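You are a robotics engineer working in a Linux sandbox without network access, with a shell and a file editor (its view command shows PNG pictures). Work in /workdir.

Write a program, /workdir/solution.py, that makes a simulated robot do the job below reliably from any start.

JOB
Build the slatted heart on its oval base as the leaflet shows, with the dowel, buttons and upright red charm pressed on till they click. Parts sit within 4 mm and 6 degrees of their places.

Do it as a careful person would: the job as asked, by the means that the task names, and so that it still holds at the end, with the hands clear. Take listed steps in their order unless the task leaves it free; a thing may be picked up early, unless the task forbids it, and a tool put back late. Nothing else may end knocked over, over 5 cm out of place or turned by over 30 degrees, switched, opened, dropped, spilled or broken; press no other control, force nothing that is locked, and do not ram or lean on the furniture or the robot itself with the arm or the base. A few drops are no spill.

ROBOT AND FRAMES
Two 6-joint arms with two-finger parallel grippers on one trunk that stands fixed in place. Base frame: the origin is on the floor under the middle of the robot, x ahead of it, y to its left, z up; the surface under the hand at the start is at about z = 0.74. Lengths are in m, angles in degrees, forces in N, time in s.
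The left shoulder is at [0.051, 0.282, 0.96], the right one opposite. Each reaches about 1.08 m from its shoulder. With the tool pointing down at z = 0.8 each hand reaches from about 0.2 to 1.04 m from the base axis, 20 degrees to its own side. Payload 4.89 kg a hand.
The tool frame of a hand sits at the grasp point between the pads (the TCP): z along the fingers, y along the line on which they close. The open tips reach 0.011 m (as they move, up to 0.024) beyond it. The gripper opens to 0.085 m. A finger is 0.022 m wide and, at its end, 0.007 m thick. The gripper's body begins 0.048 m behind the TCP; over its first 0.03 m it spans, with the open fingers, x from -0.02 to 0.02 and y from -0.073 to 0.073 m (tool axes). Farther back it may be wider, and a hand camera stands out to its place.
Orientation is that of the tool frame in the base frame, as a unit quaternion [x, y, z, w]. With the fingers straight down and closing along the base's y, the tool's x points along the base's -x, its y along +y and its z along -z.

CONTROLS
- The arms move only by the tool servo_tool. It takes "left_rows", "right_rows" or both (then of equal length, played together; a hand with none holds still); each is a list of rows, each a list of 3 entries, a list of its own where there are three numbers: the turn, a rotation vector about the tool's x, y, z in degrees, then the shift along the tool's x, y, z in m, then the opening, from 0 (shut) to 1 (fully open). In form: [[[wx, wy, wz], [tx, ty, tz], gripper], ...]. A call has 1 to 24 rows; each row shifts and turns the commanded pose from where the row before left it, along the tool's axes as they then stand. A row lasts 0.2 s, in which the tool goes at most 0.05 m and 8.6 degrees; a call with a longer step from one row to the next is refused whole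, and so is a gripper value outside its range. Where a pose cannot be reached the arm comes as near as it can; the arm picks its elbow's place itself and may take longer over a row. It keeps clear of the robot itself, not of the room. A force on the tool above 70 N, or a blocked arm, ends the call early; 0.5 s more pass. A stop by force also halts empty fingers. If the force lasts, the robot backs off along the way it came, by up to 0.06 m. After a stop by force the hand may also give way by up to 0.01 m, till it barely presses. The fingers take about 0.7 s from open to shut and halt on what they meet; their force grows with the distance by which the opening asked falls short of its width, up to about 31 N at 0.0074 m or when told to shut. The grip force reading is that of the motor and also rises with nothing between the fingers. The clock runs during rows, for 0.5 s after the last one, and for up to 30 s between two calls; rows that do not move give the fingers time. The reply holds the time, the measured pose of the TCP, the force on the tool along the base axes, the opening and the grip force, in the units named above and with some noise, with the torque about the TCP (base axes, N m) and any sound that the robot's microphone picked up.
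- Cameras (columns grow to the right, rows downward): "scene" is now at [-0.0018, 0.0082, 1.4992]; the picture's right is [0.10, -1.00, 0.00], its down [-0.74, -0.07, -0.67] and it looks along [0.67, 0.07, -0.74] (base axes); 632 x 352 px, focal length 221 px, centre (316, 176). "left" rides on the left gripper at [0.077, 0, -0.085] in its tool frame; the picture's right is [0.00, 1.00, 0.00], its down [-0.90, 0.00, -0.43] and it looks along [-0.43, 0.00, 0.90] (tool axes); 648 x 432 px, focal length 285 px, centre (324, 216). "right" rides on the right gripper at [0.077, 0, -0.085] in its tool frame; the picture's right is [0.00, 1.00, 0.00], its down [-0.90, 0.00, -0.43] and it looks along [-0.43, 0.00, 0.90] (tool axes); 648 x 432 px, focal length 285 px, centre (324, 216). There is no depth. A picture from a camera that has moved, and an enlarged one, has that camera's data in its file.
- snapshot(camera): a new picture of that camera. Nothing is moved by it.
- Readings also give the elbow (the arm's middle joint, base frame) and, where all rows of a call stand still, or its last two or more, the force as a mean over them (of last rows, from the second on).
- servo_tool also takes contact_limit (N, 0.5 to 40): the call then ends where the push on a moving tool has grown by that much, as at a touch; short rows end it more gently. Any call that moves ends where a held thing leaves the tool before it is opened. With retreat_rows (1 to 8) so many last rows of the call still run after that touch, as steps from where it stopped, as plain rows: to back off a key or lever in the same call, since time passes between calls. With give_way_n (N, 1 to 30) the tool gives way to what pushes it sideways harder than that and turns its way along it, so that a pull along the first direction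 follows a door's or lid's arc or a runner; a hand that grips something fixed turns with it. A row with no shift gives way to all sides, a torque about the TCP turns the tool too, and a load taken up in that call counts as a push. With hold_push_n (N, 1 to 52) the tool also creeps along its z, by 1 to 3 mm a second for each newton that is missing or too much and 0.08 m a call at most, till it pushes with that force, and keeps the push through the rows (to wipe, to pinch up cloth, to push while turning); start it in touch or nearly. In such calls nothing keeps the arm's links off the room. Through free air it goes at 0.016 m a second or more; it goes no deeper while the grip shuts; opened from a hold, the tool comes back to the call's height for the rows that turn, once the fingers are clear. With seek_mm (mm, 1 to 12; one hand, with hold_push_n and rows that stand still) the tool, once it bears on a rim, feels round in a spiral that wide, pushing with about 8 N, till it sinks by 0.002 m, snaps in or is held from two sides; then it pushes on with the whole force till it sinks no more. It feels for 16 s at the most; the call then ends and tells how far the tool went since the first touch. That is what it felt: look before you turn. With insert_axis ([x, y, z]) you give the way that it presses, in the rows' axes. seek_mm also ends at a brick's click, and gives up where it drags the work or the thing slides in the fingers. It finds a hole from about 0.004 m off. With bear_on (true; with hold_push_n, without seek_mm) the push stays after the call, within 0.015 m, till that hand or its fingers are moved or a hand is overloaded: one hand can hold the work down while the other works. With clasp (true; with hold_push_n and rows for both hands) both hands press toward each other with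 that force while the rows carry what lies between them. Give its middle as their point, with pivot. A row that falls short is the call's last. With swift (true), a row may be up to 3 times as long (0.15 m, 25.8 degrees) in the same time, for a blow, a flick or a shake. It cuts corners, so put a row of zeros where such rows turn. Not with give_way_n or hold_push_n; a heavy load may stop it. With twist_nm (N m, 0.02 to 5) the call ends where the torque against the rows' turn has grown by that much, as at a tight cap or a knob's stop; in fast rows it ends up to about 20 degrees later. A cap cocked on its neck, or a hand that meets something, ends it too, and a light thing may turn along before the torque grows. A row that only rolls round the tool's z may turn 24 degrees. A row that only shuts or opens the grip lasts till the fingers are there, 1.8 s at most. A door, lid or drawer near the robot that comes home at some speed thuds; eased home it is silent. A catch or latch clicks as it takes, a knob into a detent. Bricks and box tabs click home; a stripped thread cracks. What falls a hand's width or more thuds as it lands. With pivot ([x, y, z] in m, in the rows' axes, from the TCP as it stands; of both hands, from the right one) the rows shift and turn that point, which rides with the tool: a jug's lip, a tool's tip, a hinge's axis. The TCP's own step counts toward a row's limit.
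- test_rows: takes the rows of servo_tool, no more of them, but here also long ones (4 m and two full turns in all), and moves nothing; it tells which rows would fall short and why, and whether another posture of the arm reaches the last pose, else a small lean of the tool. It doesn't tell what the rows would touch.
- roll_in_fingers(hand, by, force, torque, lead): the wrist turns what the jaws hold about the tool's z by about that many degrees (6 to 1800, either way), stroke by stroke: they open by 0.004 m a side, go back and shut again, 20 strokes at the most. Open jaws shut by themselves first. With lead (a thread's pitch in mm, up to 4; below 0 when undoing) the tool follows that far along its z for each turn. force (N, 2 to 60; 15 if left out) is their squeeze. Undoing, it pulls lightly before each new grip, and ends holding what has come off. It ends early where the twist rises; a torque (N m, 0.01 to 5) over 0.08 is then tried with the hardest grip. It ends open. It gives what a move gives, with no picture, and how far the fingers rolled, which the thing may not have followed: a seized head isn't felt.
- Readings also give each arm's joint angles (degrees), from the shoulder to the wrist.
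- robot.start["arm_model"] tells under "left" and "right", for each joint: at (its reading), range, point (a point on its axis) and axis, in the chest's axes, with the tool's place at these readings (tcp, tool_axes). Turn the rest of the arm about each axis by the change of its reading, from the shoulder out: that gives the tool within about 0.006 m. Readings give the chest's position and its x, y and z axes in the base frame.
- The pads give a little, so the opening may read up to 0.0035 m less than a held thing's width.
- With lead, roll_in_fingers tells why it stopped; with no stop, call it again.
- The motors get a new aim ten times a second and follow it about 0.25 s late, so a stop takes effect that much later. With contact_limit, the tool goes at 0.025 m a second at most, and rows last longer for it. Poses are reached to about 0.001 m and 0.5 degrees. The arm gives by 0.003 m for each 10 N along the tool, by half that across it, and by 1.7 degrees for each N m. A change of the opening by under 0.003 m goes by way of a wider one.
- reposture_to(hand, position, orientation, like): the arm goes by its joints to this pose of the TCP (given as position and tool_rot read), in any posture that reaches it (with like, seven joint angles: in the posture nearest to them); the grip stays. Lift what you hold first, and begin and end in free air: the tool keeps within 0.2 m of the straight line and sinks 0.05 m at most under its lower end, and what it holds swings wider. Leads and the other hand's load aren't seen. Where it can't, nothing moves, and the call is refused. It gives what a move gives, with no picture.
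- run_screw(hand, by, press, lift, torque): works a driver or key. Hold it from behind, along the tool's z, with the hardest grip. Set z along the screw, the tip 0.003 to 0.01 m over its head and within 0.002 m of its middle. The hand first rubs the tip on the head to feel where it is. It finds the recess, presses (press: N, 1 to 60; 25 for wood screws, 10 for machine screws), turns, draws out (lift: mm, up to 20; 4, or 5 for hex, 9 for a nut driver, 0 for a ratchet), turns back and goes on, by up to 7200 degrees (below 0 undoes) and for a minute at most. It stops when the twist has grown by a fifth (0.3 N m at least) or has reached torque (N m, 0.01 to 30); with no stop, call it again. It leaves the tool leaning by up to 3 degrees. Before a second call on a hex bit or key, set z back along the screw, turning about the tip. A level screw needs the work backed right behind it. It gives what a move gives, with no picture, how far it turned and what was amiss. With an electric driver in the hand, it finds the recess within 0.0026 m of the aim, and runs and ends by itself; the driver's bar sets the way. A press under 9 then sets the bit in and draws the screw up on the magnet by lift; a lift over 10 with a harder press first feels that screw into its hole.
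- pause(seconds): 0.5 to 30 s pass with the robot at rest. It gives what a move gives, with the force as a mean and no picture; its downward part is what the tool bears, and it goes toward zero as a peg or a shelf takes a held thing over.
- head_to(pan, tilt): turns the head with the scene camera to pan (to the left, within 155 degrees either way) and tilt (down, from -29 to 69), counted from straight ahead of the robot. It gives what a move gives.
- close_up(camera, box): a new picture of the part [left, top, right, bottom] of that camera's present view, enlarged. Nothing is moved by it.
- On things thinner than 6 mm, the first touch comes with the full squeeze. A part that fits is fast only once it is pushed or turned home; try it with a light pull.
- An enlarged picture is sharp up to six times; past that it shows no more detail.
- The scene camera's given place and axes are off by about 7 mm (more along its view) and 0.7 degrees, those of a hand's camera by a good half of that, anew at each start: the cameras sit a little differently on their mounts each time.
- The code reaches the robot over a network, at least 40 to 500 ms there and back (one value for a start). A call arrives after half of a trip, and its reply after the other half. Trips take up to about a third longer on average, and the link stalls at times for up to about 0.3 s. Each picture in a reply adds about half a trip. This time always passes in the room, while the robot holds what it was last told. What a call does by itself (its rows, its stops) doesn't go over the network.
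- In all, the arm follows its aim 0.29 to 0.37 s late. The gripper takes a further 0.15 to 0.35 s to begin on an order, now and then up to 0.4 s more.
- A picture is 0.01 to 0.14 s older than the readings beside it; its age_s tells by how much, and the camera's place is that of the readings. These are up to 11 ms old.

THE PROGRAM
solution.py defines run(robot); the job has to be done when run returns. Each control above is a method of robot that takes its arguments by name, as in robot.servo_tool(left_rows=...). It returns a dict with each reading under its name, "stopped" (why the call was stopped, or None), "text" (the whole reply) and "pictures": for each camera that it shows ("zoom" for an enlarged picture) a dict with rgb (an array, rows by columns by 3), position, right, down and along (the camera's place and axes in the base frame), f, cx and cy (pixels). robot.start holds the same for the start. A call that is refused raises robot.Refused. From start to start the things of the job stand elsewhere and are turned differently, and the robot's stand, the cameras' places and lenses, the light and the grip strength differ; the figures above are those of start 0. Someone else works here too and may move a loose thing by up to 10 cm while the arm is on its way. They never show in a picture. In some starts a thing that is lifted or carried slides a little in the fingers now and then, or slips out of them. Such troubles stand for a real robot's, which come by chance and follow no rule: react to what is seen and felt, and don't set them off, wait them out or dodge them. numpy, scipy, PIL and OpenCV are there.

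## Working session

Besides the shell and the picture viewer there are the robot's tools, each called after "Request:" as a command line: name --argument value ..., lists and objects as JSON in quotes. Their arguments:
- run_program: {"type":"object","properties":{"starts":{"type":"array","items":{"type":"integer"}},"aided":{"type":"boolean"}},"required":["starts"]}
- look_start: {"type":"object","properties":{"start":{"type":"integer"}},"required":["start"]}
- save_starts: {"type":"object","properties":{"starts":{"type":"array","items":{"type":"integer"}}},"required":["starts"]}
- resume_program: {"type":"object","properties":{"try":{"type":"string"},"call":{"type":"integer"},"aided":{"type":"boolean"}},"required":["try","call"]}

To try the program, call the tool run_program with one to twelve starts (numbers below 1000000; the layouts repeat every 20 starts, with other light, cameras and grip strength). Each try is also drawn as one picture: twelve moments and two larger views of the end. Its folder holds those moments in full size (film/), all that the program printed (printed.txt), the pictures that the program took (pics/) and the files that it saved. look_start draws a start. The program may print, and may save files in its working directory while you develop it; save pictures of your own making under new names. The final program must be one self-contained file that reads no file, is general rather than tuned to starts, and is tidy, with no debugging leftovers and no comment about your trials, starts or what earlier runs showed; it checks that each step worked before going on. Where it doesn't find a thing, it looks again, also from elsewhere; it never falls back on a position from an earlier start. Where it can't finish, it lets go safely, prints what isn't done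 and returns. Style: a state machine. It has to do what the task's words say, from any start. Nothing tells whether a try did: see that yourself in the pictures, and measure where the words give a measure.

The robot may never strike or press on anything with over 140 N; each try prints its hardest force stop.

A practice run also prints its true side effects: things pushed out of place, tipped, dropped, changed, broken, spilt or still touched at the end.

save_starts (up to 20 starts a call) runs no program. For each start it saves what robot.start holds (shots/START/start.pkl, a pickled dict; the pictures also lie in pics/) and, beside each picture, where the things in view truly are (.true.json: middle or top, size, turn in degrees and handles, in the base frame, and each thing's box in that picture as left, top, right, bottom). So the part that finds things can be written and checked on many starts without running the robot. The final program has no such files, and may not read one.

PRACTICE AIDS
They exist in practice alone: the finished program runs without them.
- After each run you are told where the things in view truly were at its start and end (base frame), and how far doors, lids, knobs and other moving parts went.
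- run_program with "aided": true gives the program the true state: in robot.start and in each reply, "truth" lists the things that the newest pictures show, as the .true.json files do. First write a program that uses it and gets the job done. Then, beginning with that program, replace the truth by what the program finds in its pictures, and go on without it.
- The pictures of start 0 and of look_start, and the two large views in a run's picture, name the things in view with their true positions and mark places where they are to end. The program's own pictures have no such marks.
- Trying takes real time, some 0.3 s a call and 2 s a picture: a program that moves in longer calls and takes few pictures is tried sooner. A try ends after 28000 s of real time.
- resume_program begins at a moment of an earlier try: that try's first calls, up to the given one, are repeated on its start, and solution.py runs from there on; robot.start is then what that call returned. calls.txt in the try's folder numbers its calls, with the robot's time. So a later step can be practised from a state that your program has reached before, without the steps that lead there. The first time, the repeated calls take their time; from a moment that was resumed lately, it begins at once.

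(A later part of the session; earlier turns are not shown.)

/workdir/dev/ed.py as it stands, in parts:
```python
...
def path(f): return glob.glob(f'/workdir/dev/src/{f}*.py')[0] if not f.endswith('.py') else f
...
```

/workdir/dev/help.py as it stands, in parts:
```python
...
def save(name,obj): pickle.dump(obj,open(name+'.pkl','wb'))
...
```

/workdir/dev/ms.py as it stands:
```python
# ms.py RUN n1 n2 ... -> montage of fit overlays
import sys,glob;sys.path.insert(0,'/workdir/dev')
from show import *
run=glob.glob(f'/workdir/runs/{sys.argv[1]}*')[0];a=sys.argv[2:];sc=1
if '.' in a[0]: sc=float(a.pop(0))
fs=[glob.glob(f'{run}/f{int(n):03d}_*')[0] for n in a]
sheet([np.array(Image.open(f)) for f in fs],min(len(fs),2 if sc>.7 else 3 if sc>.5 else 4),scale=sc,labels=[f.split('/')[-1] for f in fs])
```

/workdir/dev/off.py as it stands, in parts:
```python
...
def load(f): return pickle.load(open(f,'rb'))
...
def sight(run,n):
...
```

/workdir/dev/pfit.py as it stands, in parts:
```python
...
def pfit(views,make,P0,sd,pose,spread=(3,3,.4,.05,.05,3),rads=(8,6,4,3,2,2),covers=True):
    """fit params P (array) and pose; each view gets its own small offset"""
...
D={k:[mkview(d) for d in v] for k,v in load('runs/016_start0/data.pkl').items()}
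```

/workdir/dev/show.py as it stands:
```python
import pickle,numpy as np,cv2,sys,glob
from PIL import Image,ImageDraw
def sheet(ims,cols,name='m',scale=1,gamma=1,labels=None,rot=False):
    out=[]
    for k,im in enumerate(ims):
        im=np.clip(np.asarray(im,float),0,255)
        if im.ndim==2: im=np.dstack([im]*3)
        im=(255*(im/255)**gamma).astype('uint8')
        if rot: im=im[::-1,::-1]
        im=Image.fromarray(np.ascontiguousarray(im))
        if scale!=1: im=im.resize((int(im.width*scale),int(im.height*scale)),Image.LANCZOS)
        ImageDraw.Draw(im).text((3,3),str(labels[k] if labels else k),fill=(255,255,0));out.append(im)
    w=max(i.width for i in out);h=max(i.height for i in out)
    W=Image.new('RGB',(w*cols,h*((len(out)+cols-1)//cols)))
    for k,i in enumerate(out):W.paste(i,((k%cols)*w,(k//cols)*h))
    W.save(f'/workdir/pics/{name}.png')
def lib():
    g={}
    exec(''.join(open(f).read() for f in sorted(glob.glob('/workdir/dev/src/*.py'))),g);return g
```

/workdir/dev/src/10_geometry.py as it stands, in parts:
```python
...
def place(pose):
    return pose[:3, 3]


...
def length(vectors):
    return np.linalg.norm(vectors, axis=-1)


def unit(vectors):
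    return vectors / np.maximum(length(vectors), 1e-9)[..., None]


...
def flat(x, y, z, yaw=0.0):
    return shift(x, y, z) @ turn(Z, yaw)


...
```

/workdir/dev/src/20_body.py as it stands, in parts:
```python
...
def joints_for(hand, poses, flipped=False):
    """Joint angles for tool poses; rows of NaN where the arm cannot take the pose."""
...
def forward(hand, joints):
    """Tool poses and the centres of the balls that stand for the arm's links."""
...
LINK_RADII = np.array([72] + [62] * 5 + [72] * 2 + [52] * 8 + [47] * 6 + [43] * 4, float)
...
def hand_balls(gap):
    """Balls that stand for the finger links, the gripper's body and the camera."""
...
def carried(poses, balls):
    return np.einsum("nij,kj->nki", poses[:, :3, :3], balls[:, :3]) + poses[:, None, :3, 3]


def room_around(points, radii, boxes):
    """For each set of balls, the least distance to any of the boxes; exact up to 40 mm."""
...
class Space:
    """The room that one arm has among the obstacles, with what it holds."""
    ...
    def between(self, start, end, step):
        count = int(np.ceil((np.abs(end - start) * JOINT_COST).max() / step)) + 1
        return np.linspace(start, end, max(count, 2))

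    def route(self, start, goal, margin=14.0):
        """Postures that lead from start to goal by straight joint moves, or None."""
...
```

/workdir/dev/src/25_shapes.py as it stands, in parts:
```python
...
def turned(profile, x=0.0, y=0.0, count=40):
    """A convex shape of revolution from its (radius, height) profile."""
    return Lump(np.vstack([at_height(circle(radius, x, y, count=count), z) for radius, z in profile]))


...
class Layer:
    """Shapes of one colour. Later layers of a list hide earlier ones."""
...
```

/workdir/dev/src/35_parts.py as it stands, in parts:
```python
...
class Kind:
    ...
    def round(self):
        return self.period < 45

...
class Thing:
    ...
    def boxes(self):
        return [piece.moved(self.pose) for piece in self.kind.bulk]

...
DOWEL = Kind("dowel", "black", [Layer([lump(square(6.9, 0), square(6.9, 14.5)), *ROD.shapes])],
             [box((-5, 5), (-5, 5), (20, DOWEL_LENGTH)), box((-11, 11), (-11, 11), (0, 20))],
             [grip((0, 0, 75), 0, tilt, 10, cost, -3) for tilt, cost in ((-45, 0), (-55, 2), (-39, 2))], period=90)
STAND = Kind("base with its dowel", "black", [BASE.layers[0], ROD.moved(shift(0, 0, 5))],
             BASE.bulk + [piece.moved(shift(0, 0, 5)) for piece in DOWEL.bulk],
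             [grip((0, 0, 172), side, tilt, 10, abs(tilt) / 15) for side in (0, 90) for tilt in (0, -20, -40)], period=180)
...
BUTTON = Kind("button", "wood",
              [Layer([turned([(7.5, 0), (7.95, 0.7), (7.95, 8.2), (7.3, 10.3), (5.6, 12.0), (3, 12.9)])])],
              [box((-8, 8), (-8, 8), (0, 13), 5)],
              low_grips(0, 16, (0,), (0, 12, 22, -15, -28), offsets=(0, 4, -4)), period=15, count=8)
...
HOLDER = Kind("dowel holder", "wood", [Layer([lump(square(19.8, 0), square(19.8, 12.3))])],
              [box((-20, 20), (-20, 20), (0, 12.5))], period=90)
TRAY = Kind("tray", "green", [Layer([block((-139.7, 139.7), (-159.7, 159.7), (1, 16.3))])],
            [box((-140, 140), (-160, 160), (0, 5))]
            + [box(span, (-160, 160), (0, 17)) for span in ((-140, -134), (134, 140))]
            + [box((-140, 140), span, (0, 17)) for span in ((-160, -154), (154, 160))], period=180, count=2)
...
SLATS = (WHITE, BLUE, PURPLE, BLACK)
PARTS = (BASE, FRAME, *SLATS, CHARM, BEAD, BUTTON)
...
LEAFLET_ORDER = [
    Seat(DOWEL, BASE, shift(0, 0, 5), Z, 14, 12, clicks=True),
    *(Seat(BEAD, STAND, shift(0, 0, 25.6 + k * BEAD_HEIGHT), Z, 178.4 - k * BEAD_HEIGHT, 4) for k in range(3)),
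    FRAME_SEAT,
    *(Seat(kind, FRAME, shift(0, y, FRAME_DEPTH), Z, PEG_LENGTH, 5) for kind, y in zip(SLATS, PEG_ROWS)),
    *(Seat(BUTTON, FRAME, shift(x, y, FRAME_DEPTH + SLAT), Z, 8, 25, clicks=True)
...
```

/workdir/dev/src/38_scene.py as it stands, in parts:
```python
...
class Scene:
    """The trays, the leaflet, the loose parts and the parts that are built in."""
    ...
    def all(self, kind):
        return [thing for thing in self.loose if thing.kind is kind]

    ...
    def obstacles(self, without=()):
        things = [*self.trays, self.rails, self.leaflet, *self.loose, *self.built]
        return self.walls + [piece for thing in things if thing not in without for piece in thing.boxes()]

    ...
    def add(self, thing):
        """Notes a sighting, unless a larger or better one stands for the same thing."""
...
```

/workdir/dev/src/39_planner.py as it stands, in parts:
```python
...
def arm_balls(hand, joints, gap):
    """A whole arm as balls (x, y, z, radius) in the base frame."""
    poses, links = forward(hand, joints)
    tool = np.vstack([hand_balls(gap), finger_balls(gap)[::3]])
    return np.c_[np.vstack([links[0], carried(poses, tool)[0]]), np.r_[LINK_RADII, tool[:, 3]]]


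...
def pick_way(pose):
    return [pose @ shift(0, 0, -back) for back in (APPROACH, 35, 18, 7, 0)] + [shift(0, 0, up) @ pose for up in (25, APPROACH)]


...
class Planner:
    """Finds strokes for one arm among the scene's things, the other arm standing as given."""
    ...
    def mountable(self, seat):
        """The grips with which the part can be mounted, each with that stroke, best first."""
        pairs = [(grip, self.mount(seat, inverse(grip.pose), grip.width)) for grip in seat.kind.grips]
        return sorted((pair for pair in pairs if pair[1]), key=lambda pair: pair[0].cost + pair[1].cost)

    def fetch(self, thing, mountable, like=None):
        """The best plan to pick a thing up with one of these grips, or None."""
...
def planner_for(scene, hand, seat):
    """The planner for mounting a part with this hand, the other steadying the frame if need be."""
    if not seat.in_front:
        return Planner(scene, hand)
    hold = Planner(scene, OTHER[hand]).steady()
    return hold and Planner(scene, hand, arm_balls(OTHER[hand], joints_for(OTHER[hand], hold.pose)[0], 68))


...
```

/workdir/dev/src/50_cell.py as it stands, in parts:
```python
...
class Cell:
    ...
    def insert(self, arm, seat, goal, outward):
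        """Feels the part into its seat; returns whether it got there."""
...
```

```bash
cd /workdir; python3 dev/ms.py 023 0.66 20 21 28 10 19 18; python3 - <<'E'
from PIL import Image
im=Image.open('/workdir/runs/023_start0/film.png');im.crop((0,600,1280,1000)).save('/workdir/pics/a.png')
E
```

```text
(no output)
```

View /workdir/pics/m.png

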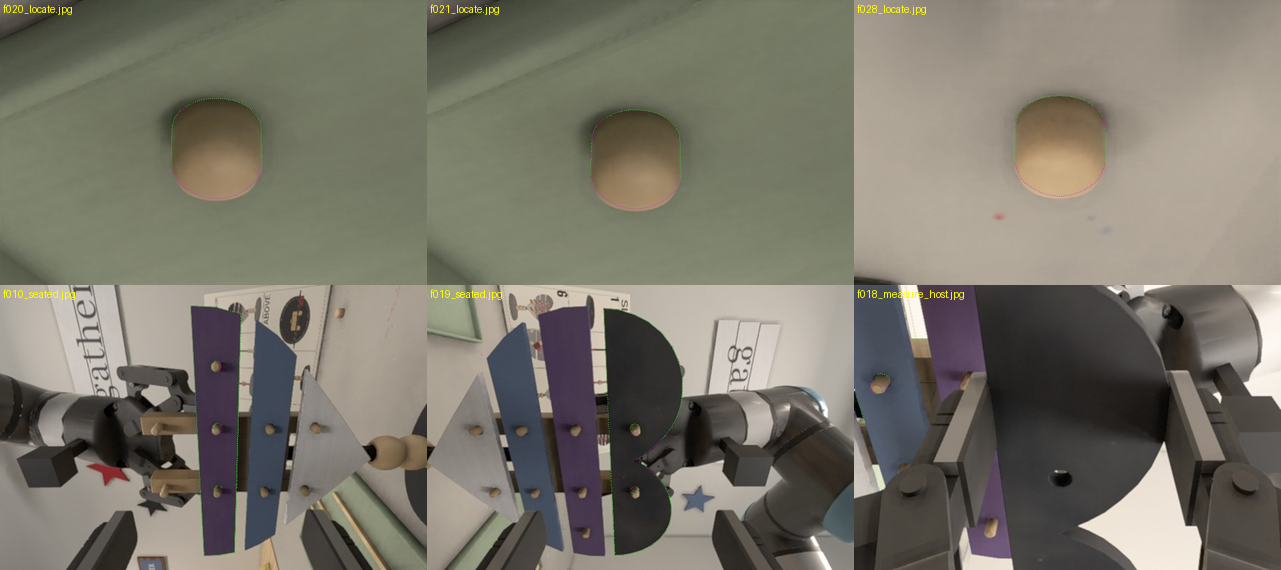

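View /workdir/pics/a.png

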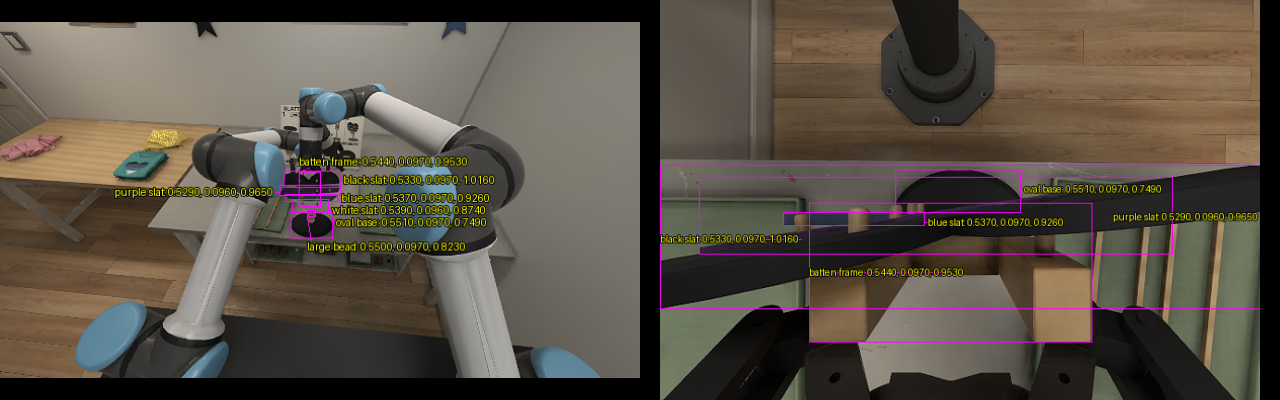

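```bash
cd /workdir; ls runs/023_start0/film; python3 - <<'E'
import sys,glob;sys.path.insert(0,'dev')
from show import *
fs=sorted(glob.glob('runs/023_start0/film/*.png'));print(Image.open(fs[0]).size)
fs=[f for f in fs if 'end' not in f][-8:]
sheet([np.array(Image.open(f).convert('RGB'))[50:230,190:450] for f in fs],4,scale=1.25,gamma=.7,labels=[f.split('/')[-1] for f in fs])
E
```

```text
00_479s.png
01_505s.png
02_531s.png
03_563s.png
04_593s.png
05_625s.png
06_625s.png
07_661s.png
08_696s.png
09_733s.png
10_776s.png
11_811s.png
(640, 400)
```

View /workdir/pics/m.png

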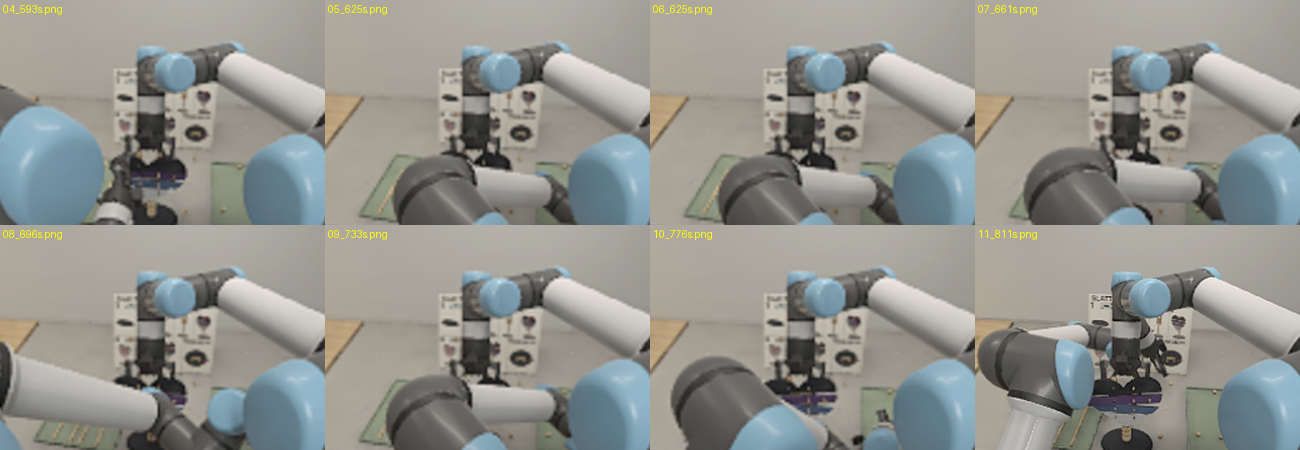

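```bash
cd /workdir; cat >> dev/off.py <<'E'
KINDS={k.name:k for k in(*PARTS,HOLDER,DOWEL,STAND,*globals().get('ODD_KINDS',()))}
def state(run,k):
    d=load(glob.glob(f'/workdir/runs/{run}*/states.pkl')[0])[k];q=d['scene'];s=Scene([Thing(TRAY,p) for p in q['trays']],q['leaflet']);s.dowel_in_holder=q['dih']
    s.loose=[Thing(KINDS[n],p,k) for n,p,k in q['loose']];s.built=[Thing(KINDS[n],p) for n,p in q['built']]
    return s,d
E
cat > /tmp/t.py <<'E'
exec(open('/workdir/dev/off.py').read())
s,d=state('023',-1);print(d['call'])
qr=joints_for('right',d['arms']['right']['aim'])[0];ql=joints_for('left',d['arms']['left']['aim'])[0];print(ql,qr)
p=Planner(s,'left',arm_balls('right',qr,68));th=min(s.all(BUTTON),key=lambda t:length(place(t.pose)-(864,-43,740)))
o=planner_for(s,'left',LEAFLET_ORDER[9]).mountable(LEAFLET_ORDER[9]);pl=p.fetch(th,o);print(place(pl.stroke.pose),pl.cost,pl.stroke.joints)
sp=Space('left',85,s.obstacles(),p.other_arm);path=sp.route(ql,pl.stroke.joints);print(np.array(path))
B=[b for t in s.built if t.kind in SLATS for b in t.boxes()]
for a,b in zip(path,path[1:]):
    w=sp.between(a,b,1.6);P,L=forward('left',w)
    r=np.array([room_around(L[:,[k]],LINK_RADII[[k]],B) for k in range(L.shape[1])]);hb=hand_balls(85)
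    print(r.min(),np.unravel_index(r.argmin(),r.shape),len(w),room_around(carried(P,hb),hb[:,3],B).min())
w=joints_for('left',pick_way(pl.stroke.pose));P,L=forward('left',w);r=np.array([room_around(L[:,[k]],LINK_RADII[[k]],B) for k in range(L.shape[1])]);print(r.min(0),r.argmin(0))
E
python3 /tmp/t.py; grep -n "^43[0-9]" runs/023_start0/calls.txt | tr '\n' ';'
```

```text
430
[ 38.04  17.23  97.47 134.56  87.62  -6.54] [31.1  45.1  49.74 72.44 77.62 28.4 ]
[863.68 -34.33 771.23] 19.93072311377514 [ 13.19  59.37  55.21 128.67  65.56 -58.74]
[[ 38.04  17.23  97.47 134.56  87.62  -6.54]
 [ 27.3  -13.38 108.92 108.03  84.62 -19.77]
 [ -9.25   4.97  26.19 117.43  79.24 -68.32]
 [  5.08  46.5   40.23 122.02  66.7  -68.65]
 [ 13.19  59.37  55.21 128.67  65.56 -58.74]]
40.0 (np.int64(0), np.int64(0)) 32 26.916893087294724
40.0 (np.int64(0), np.int64(0)) 64 40.0
40.0 (np.int64(0), np.int64(0)) 43 40.0
40.0 (np.int64(0), np.int64(0)) 14 40.0
[40. 40. 40. 40. 40. 40. 40.] [0 0 0 0 0 0 0]
430:430 779.2 s snapshot;431:431 788.8 s servo_tool;432:432 794.4 s servo_tool;433:433 797.5 s servo_tool;434:434 797.7 s close_up;435:435 799.0 s servo_tool;436:436 800.6 s servo_tool;437:437 801.8 s servo_tool;438:438 803.1 s servo_tool;439:439 805.4 s servo_tool;
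```

```bash
cd /workdir; cat > /tmp/t.py <<'E'
exec(open('/workdir/dev/off.py').read())
s,d=state('023',2);print(d['call'])
qr=joints_for('right',d['arms']['right']['aim'])[0]
B=[b for t in s.built if t.kind in SLATS for b in t.boxes()]
def rep(w,tag):
    P,L=forward('left',w);r=np.array([room_around(L[:,[k]],LINK_RADII[[k]],B) for k in range(L.shape[1])]);hb=hand_balls(85)
    print('  ',tag,r.min().round(1),np.unravel_index(r.argmin(),r.shape)[0],room_around(carried(P,hb),hb[:,3],B).min().round(1))
o=planner_for(s,'left',LEAFLET_ORDER[9]).mountable(LEAFLET_ORDER[9])
for k in (2,3,6,9):
    s,d=state('023',k);ql=joints_for('left',d['arms']['left']['aim'])[0];print(k,d['call'],ql)
    p=Planner(s,'left',arm_balls('right',qr,68));th=min(s.all(BUTTON),key=lambda t:length(place(t.pose)-(570,-325,740)))
    pl=p.fetch(th,o)
    if not pl: continue
    print(place(pl.stroke.pose),pl.cost,pl.stroke.joints)
    sp=Space('left',85,s.obstacles(),p.other_arm);path=sp.route(ql,pl.stroke.joints)
    for a,b in zip(path,path[1:]): rep(sp.between(a,b,1.6),'leg')
    rep(joints_for('left',pick_way(pl.stroke.pose)),'pick')
E
python3 /tmp/t.py; ls runs/023_start0/pics | grep json | tail -22 | tr '\n' ' '; python3 - <<'E'
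import sys,glob;sys.path.insert(0,'/workdir/dev')
from show import *
fs=sorted(glob.glob('/workdir/runs/023_start0/film/*.png'))
sheet([np.array(Image.open(f).convert('RGB'))[145:205,285:345] for f in (fs[4],fs[8],fs[10],fs[11])],4,scale=5,gamma=.6)
E
```

```text
331
2 331 [ 43.47  38.98 131.49 261.   133.88 -89.89]
[ 551.71 -317.59  776.23] 20.615331204043983 [ 50.91  52.4   71.91 150.72  99.65  18.64]
   leg 40.0 0 40.0
   leg 39.7 16 40.0
   pick 40.0 0 40.0
3 345 [ 48.95  25.18 107.37 172.49  92.54   3.03]
[ 552.27 -317.38  776.23] 20.614372603780055 [ 50.87  52.41  71.88 150.71  99.63  18.6 ]
   leg 32.3 16 40.0
   pick 40.0 0 40.0
6 382 [ 48.47  26.74 104.82 171.51  92.23   2.66]
[ 566.34 -326.39  776.23] 20.67709540786301 [ 50.48  54.22  68.21 148.91  99.45  18.25]
   leg 26.6 16 40.0
   pick 40.0 0 40.0
9 418 [ 47.8   28.17 102.44 170.58  91.8    2.15]
[ 582.67 -331.71  776.23] 20.560621520445483 [ 47.1   54.5   68.04 150.52  90.99   1.86]
   leg 40.0 0 40.0
   leg 11.7 16 40.0
   pick 11.7 16 40.0
353_zoom.json 365_zoom.json 366_zoom.json 367_zoom.json 381_zoom.json 383_zoom.json 396_left.json 398_zoom.json 409_left.json 412_zoom.json 424_left.json 426_zoom.json 435_left.json 437_zoom.json 446_left.json 448_zoom.json 461_left.json 463_zoom.json 472_left.json 474_zoom.json 485_left.json 489_zoom.json 
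```

View /workdir/pics/m.png

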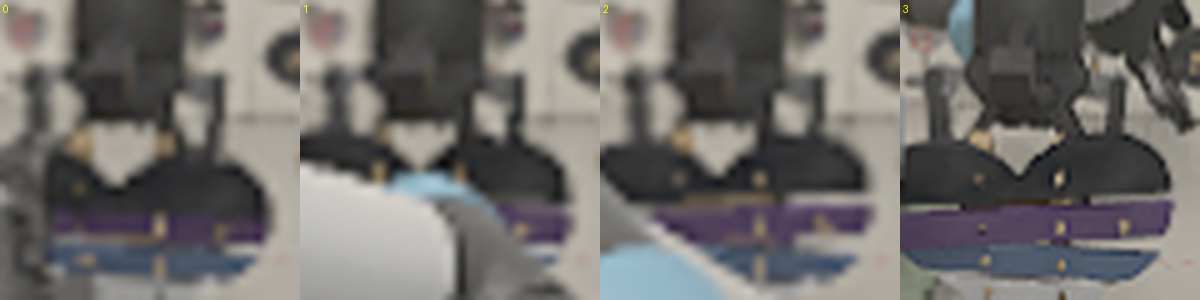

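```bash
cd /workdir; cat > solution.py <<'E'
def run(robot):
    r=robot.pause(seconds=0.5);print(r['left_position'],r['left_joint angles'],r['left_elbow'])
E
```

```text
(no output)
```

Request:
resume_program --try "023_start0" --call 402

```text
start 0: the program ran to its end; ended at 736 s after 1 calls; force stops 0; side effects: sh purple on the floor; sh frame is still touched; picture: runs/024_start0/film.png
truly, at the start (base frame, m): oval base middle [0.709, 0.045, 0.749], turned 173.0 degrees; large bead middle [0.658, -0.363, 0.757], turned -70.0 degrees; large bead middle [0.863, -0.278, 0.752], turned 15.0 degrees; large bead middle [0.517, -0.05, 0.752], turned 122.0 degrees; batten frame middle [0.715, -0.169, 0.761], turned 73.0 degrees; white slat middle [0.766, 0.333, 0.756], turned -95.0 degrees; blue slat middle [0.631, 0.345, 0.756], turned -95.0 degrees; purple slat middle [0.692, 0.339, 0.76], turned -95.0 degrees; black slat middle [0.561, 0.351, 0.756], turned -95.0 degrees; square dowel middle [0.8, -0.34, 0.844], turned -90.0 degrees; wooden button middle [0.864, -0.043, 0.747], turned 93.0 degrees; wooden button middle [0.56, -0.322, 0.752], turned -54.0 degrees; wooden button middle [0.733, -0.398, 0.747], turned -170.0 degrees; wooden button middle [0.948, -0.344, 0.747], turned -29.0 degrees; wooden button middle [0.826, -0.219, 0.752], turned -159.0 degrees; wooden button middle [0.589, -0.014, 0.747], turned -173.0 degrees
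truly, at the end (base frame, m): oval base middle [0.552, 0.097, 0.749], turned 90.0 degrees; large bead middle [0.551, 0.097, 0.777], turned 142.0 degrees; large bead middle [0.551, 0.097, 0.823], turned 104.0 degrees; large bead middle [0.552, 0.096, 0.8], turned 123.0 degrees; batten frame middle [0.545, 0.096, 0.953], turned -90.0 degrees; white slat middle [0.54, 0.095, 0.874], turned -90.0 degrees; blue slat middle [0.54, 0.096, 0.927], turned -90.0 degrees; purple slat middle [0.595, -0.004, 0.007], turned 119.0 degrees; black slat middle [0.506, -0.079, 0.753], turned 107.0 degrees; square dowel middle [0.552, 0.097, 0.844], turned -90.0 degrees; wooden button middle [0.864, -0.043, 0.747], turned 93.0 degrees; wooden button middle [0.589, -0.014, 0.747], turned -173.0 degrees; wooden button middle [0.605, -0.144, 0.752], turned 151.0 degrees; button tray middle [0.685, -0.246, 0.748], turned -90.0 degrees; slat tray middle [0.666, 0.342, 0.748], turned -95.0 degrees
[0.574, -0.3313, 0.775] [49.6, 62.8, 0.0, 59.7, 149.1, 98.9, 17.5] [0.3007, 0.1268, 1.1531]
```

Request:
resume_program --try "023_start0" --call 427

```text
start 0: the program ran to its end; ended at 778 s after 1 calls; force stops 0; side effects: sh purple on the floor; sh frame is still touched; picture: runs/025_start0/film.png
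truly, at the start (base frame, m): oval base middle [0.709, 0.045, 0.749], turned 173.0 degrees; large bead middle [0.658, -0.363, 0.757], turned -70.0 degrees; large bead middle [0.863, -0.278, 0.752], turned 15.0 degrees; large bead middle [0.517, -0.05, 0.752], turned 122.0 degrees; batten frame middle [0.715, -0.169, 0.761], turned 73.0 degrees; white slat middle [0.766, 0.333, 0.756], turned -95.0 degrees; blue slat middle [0.631, 0.345, 0.756], turned -95.0 degrees; purple slat middle [0.692, 0.339, 0.76], turned -95.0 degrees; black slat middle [0.561, 0.351, 0.756], turned -95.0 degrees; square dowel middle [0.8, -0.34, 0.844], turned -90.0 degrees; wooden button middle [0.864, -0.043, 0.747], turned 93.0 degrees; wooden button middle [0.56, -0.322, 0.752], turned -54.0 degrees; wooden button middle [0.733, -0.398, 0.747], turned -170.0 degrees; wooden button middle [0.948, -0.344, 0.747], turned -29.0 degrees; wooden button middle [0.826, -0.219, 0.752], turned -159.0 degrees; wooden button middle [0.589, -0.014, 0.747], turned -173.0 degrees
truly, at the end (base frame, m): oval base middle [0.552, 0.097, 0.749], turned 90.0 degrees; batten frame middle [0.545, 0.096, 0.953], turned -90.0 degrees; white slat middle [0.54, 0.095, 0.874], turned -90.0 degrees; blue slat middle [0.54, 0.096, 0.927], turned -90.0 degrees; purple slat middle [0.595, -0.004, 0.007], turned 119.0 degrees; black slat middle [0.506, -0.079, 0.753], turned 107.0 degrees; wooden button middle [0.578, -0.326, 0.752], turned -74.0 degrees; wooden button middle [0.733, -0.398, 0.747], turned -170.0 degrees; wooden button middle [0.826, -0.219, 0.752], turned -158.0 degrees; wooden button middle [0.605, -0.144, 0.752], turned 151.0 degrees; wooden button middle [0.747, -0.473, 0.747], turned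 60.0 degrees; red heart charm middle [0.726, -0.314, 0.751], turned -41.0 degrees; button tray middle [0.685, -0.246, 0.748], turned -90.0 degrees; slat tray middle [0.666, 0.342, 0.748], turned -95.0 degrees
[0.5852, -0.3333, 0.8315] [47.1, 58.4, 0.0, 59.6, 145.8, 91.2, 1.8] [0.3017, 0.1488, 1.1821]
```

```bash
cd /workdir; cat dev/pfit.py; python3 - <<'E'
import json,glob
seen={}
for st in range(20):
    for f in glob.glob(f'shots/{st}/**/*.true.json',recursive=True):
        for o in json.load(open(f))['things']:
            if o['name'] in('wooden button','red heart charm'): seen.setdefault(o['name'],set()).add((tuple(o['size']),tuple(o['foot_top_z']),o['tilt']))
for k,v in seen.items(): print(k,v)
E
```

```text
exec(open('/workdir/dev/off.py').read())
from scipy.spatial import cKDTree
def pfit(views,make,P0,sd,pose,spread=(3,3,.4,.05,.05,3),rads=(8,6,4,3,2,2),covers=True):
    """fit params P (array) and pose; each view gets its own small offset"""
    P0=np.array(P0,float);P=P0.copy();sd=np.broadcast_to(sd,P.shape);n=len(P);V=len(views)
    cov=[gripper_cover(v) if covers else None for v in views]
    ims=[cv2.GaussianBlur(v.rgb,(0,0),.9) for v in views]
    F=fit([(v,make(P),c) for v,c in zip(views,cov)],pose,spread,search=4,reach=2);g=pose;pose=F.pose
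    off=np.zeros((V,3))
    def samp(v,c,L,T):
        S,N=outline_samples(v,L,T,c);return v.project(apply(T,S)),N
    for rad in rads:
        N=n+6+3*V;A=np.zeros((N,N));B=np.zeros(N)
        pri=1/np.r_[sd,spread,[.2]*(3*V)]**2;A+=np.diag(pri);B+=pri*np.r_[P0-P,-difference(g,pose),-off.ravel()]
        Ls=[make(P+.1*np.eye(n)[j]) for j in range(n)];L=make(P);res=[]
        for i,(v,c,im) in enumerate(zip(views,cov,ims)):
            T=shift(off[i])@pose;p,nr=samp(v,c,L,T)
            if len(p)<10: continue
            m,ct=nearest_edges(im,p,nr,rad);J=np.zeros((len(p),N))
            def dd(L2,T2):
                q,nq=samp(v,c,L2,T2);d,k=cKDTree(q).query(p);x=((q[k]-p)*nq[k]).sum(1)*np.sign((nq[k]*nr).sum(1))
                return np.where((d<2.2)&(abs((nq[k]*nr).sum(1))>.95),x,0)/.1
            for j in range(n): J[:,j]=dd(Ls[j],T)
            S,_=outline_samples(v,L,T,c)
            for j in range(6): J[:,n+j]=((v.project(apply(T@nudge(.01*np.eye(6)[j]),S))-p)*nr).sum(1)/.01
            for j in range(3): J[:,n+6+3*i+j]=((v.project(apply(shift(.01*np.eye(3)[j])@T,S))-p)*nr).sum(1)/.01
            w=np.clip((ct-2)/12,0,1)/(1+(m/(rad*.5))**2)**2*.3
            A+=J.T@(J*w[:,None]);B+=J.T@(w*m);res.append(round(float(np.median(abs(m))),2))
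        s=np.linalg.solve(A,B);P+=s[:n];pose=pose@nudge(s[n:n+6]);off+=s[n+6:].reshape(V,3)
    print(' P',P.round(2).tolist(),'\n pose',place(pose),round(heading(pose),2),'res',res,'off',abs(off).max(0))
    return P,pose,[overlay(v,make(P),shift(o)@pose,c) for v,c,o in zip(views,cov,off)]
D={k:[mkview(d) for d in v] for k,v in load('runs/016_start0/data.pkl').items()}
wooden button {((0.016, 0.015, 0.013), (0.74, 0.753), 0), ((0.016, 0.015, 0.013), (0.745, 0.758), 0)}
red heart charm {((0.034, 0.031, 0.013), (0.745, 0.758), 0), ((0.034, 0.031, 0.013), (0.74, 0.753), 0)}
```

```bash
cd /workdir; cat > /tmp/t.py <<'E'
exec(open('/workdir/dev/pfit.py').read())
def mk(P): return [Layer([turned([(P[0],0),(P[1],P[2]),(P[1],P[3]),(P[4],10.3),(P[5],11.4),(P[6],12.3),(P[7],P[8])])])]
P0=[7.5,7.95,.7,8.2,7.3,6.3,4.9,3,12.9];ims=[]
P,pose,ov=pfit(D['button'],mk,P0,.5,flat(589,-14,740),spread=(3,3,.2,.05,.05,.01));ims+=[ov[1],ov[-1]]
for n in (20,21,28,24):
    v,L,c,d=sight('023',n);print(np.degrees(np.arccos(unit(place(v.camera)-place(d['pose']))[2])))
    P,pose,ov=pfit([v],mk,P0,.4,d['pose'],spread=(2,2,.2,.05,.05,.01));ims+=ov
sheet([cv2.resize(i[66:366,174:474],None,fx=1.4,fy=1.4) for i in ims],3)
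E
python3 /tmp/t.py
```

```text
 P [7.97, 7.97, 0.7, 8.94, 7.42, 6.84, 5.53, 3.0, 12.9] 
 pose [588.38 -13.75 740.35] -0.0 res [0.19, 0.16, 0.17, 0.17, 0.23] off [0.09 0.26 0.14]
50.86023192236037
 P [7.91, 7.98, 0.68, 8.33, 7.45, 6.84, 4.9, 3.0, 12.9] 
 pose [ 559.45 -321.55  745.02] -0.0 res [0.19] off [0.   0.   0.02]
51.26988218466065
 P [7.91, 7.97, 0.7, 8.33, 7.47, 6.82, 4.9, 3.0, 12.9] 
 pose [ 562.11 -324.21  745.03] -0.0 res [0.18] off [0.   0.   0.03]
50.88126861276767
 P [7.98, 7.96, 0.7, 8.44, 7.45, 6.8, 4.9, 3.0, 12.9] 
 pose [864.27 -43.42 740.02] -0.0 res [0.14] off [0.   0.   0.02]
51.77615710440078
 P [7.95, 7.98, 0.7, 8.34, 7.47, 6.83, 4.9, 3.0, 12.9] 
 pose [ 577.92 -332.79  745.02] -0.0 res [0.21] off [0.   0.   0.02]
```

View /workdir/pics/m.png

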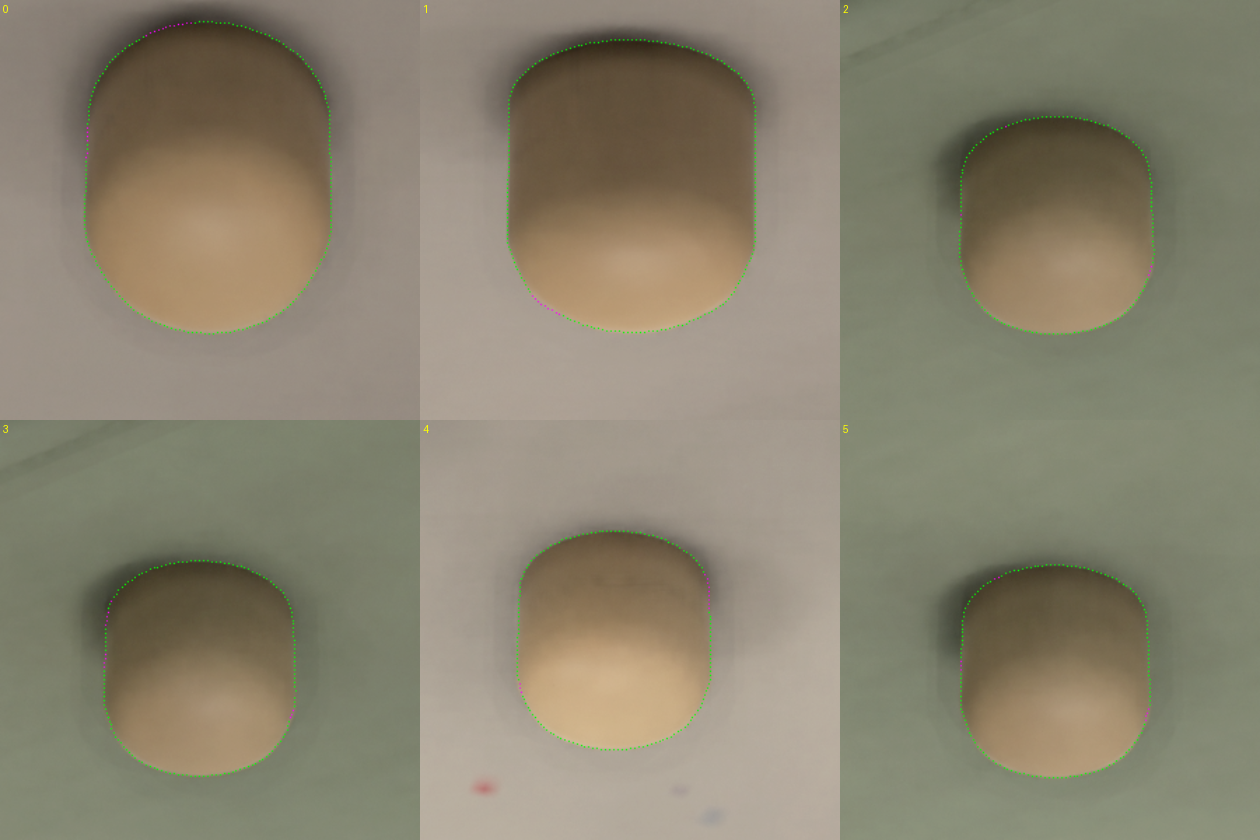

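```bash
cd /workdir; ls dev dev/src; wc -l dev/src/*.py; cat dev/build.sh; cat dev/ed.py; ls runs | tail -5
```

```text
dev:
ba1.py
ba2.py
build.sh
cal_ba.pkl
col1.py
d1.py
d2.py
det1.py
det2.py
det3.py
det4.py
e1.py
e10.py
e2.py
e3.py
e4.py
e5.py
e6.py
e7.py
e8.py
e9.py
ed.py
fing1.py
fing2.py
fing3.pkl
fing3.py
fing4.py
help.py
hook.py
kin.py
lib0.py
lib1.py
meas1.py
meas2.py
meas3.py
mont.py
mounts.pkl
ms.py
off.py
pf1.py
pf2.py
pf3.py
pfit.py
pl1.py
pl2.py
res.py
scenes.pkl
show.py
src
sv.py
truth_table.py
vlib.py
x1.py
x2.py

dev/src:
10_geometry.py
20_body.py
25_shapes.py
30_vision.py
35_parts.py
37_spotting.py
38_scene.py
39_planner.py
40_arm.py
50_cell.py
60_job.py
  123 dev/src/10_geometry.py
  218 dev/src/20_body.py
   91 dev/src/25_shapes.py
  208 dev/src/30_vision.py
  202 dev/src/35_parts.py
  118 dev/src/37_spotting.py
  116 dev/src/38_scene.py
  222 dev/src/39_planner.py
  186 dev/src/40_arm.py
  357 dev/src/50_cell.py
  147 dev/src/60_job.py
 1988 total
#!/bin/bash
# build.sh [extra files...]  -> solution.py
cd /workdir
cat dev/src/*.py "$@" > solution.py
python3 -c "import ast;ast.parse(open('solution.py').read())"
import glob
def path(f): return glob.glob(f'/workdir/dev/src/{f}*.py')[0] if not f.endswith('.py') else f
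def sub(f,a,b,cnt=1):
    f=path(f);s=open(f).read();assert a in s,(f,a);open(f,'w').write(s.replace(a,b,cnt))
def method(f,name,new):
    """replace a def (method or function) by new text"""
    import re
    f=path(f);s=open(f).read()
    m=re.search(r'^( *)(?:@\w+\n *)?def '+name+r'\(',s,re.M);assert m,name
    ind=len(m.group(1));lines=s[m.start():].split('\n');k=1
    if lines[0].strip().startswith('@'): k=2
    while k<len(lines) and (not lines[k].strip() or len(lines[k])-len(lines[k].lstrip())>ind): k+=1
    while not lines[k-1].strip(): k-=1
    rest=lines[k:]
    if not new:
        while rest and not rest[0].strip(): rest=rest[1:]
    open(f,'w').write(s[:m.start()]+(new.rstrip('\n')+'\n' if new else '')+'\n'.join(rest))
022_start8
022_start9
023_start0
024_start0
025_start0
```

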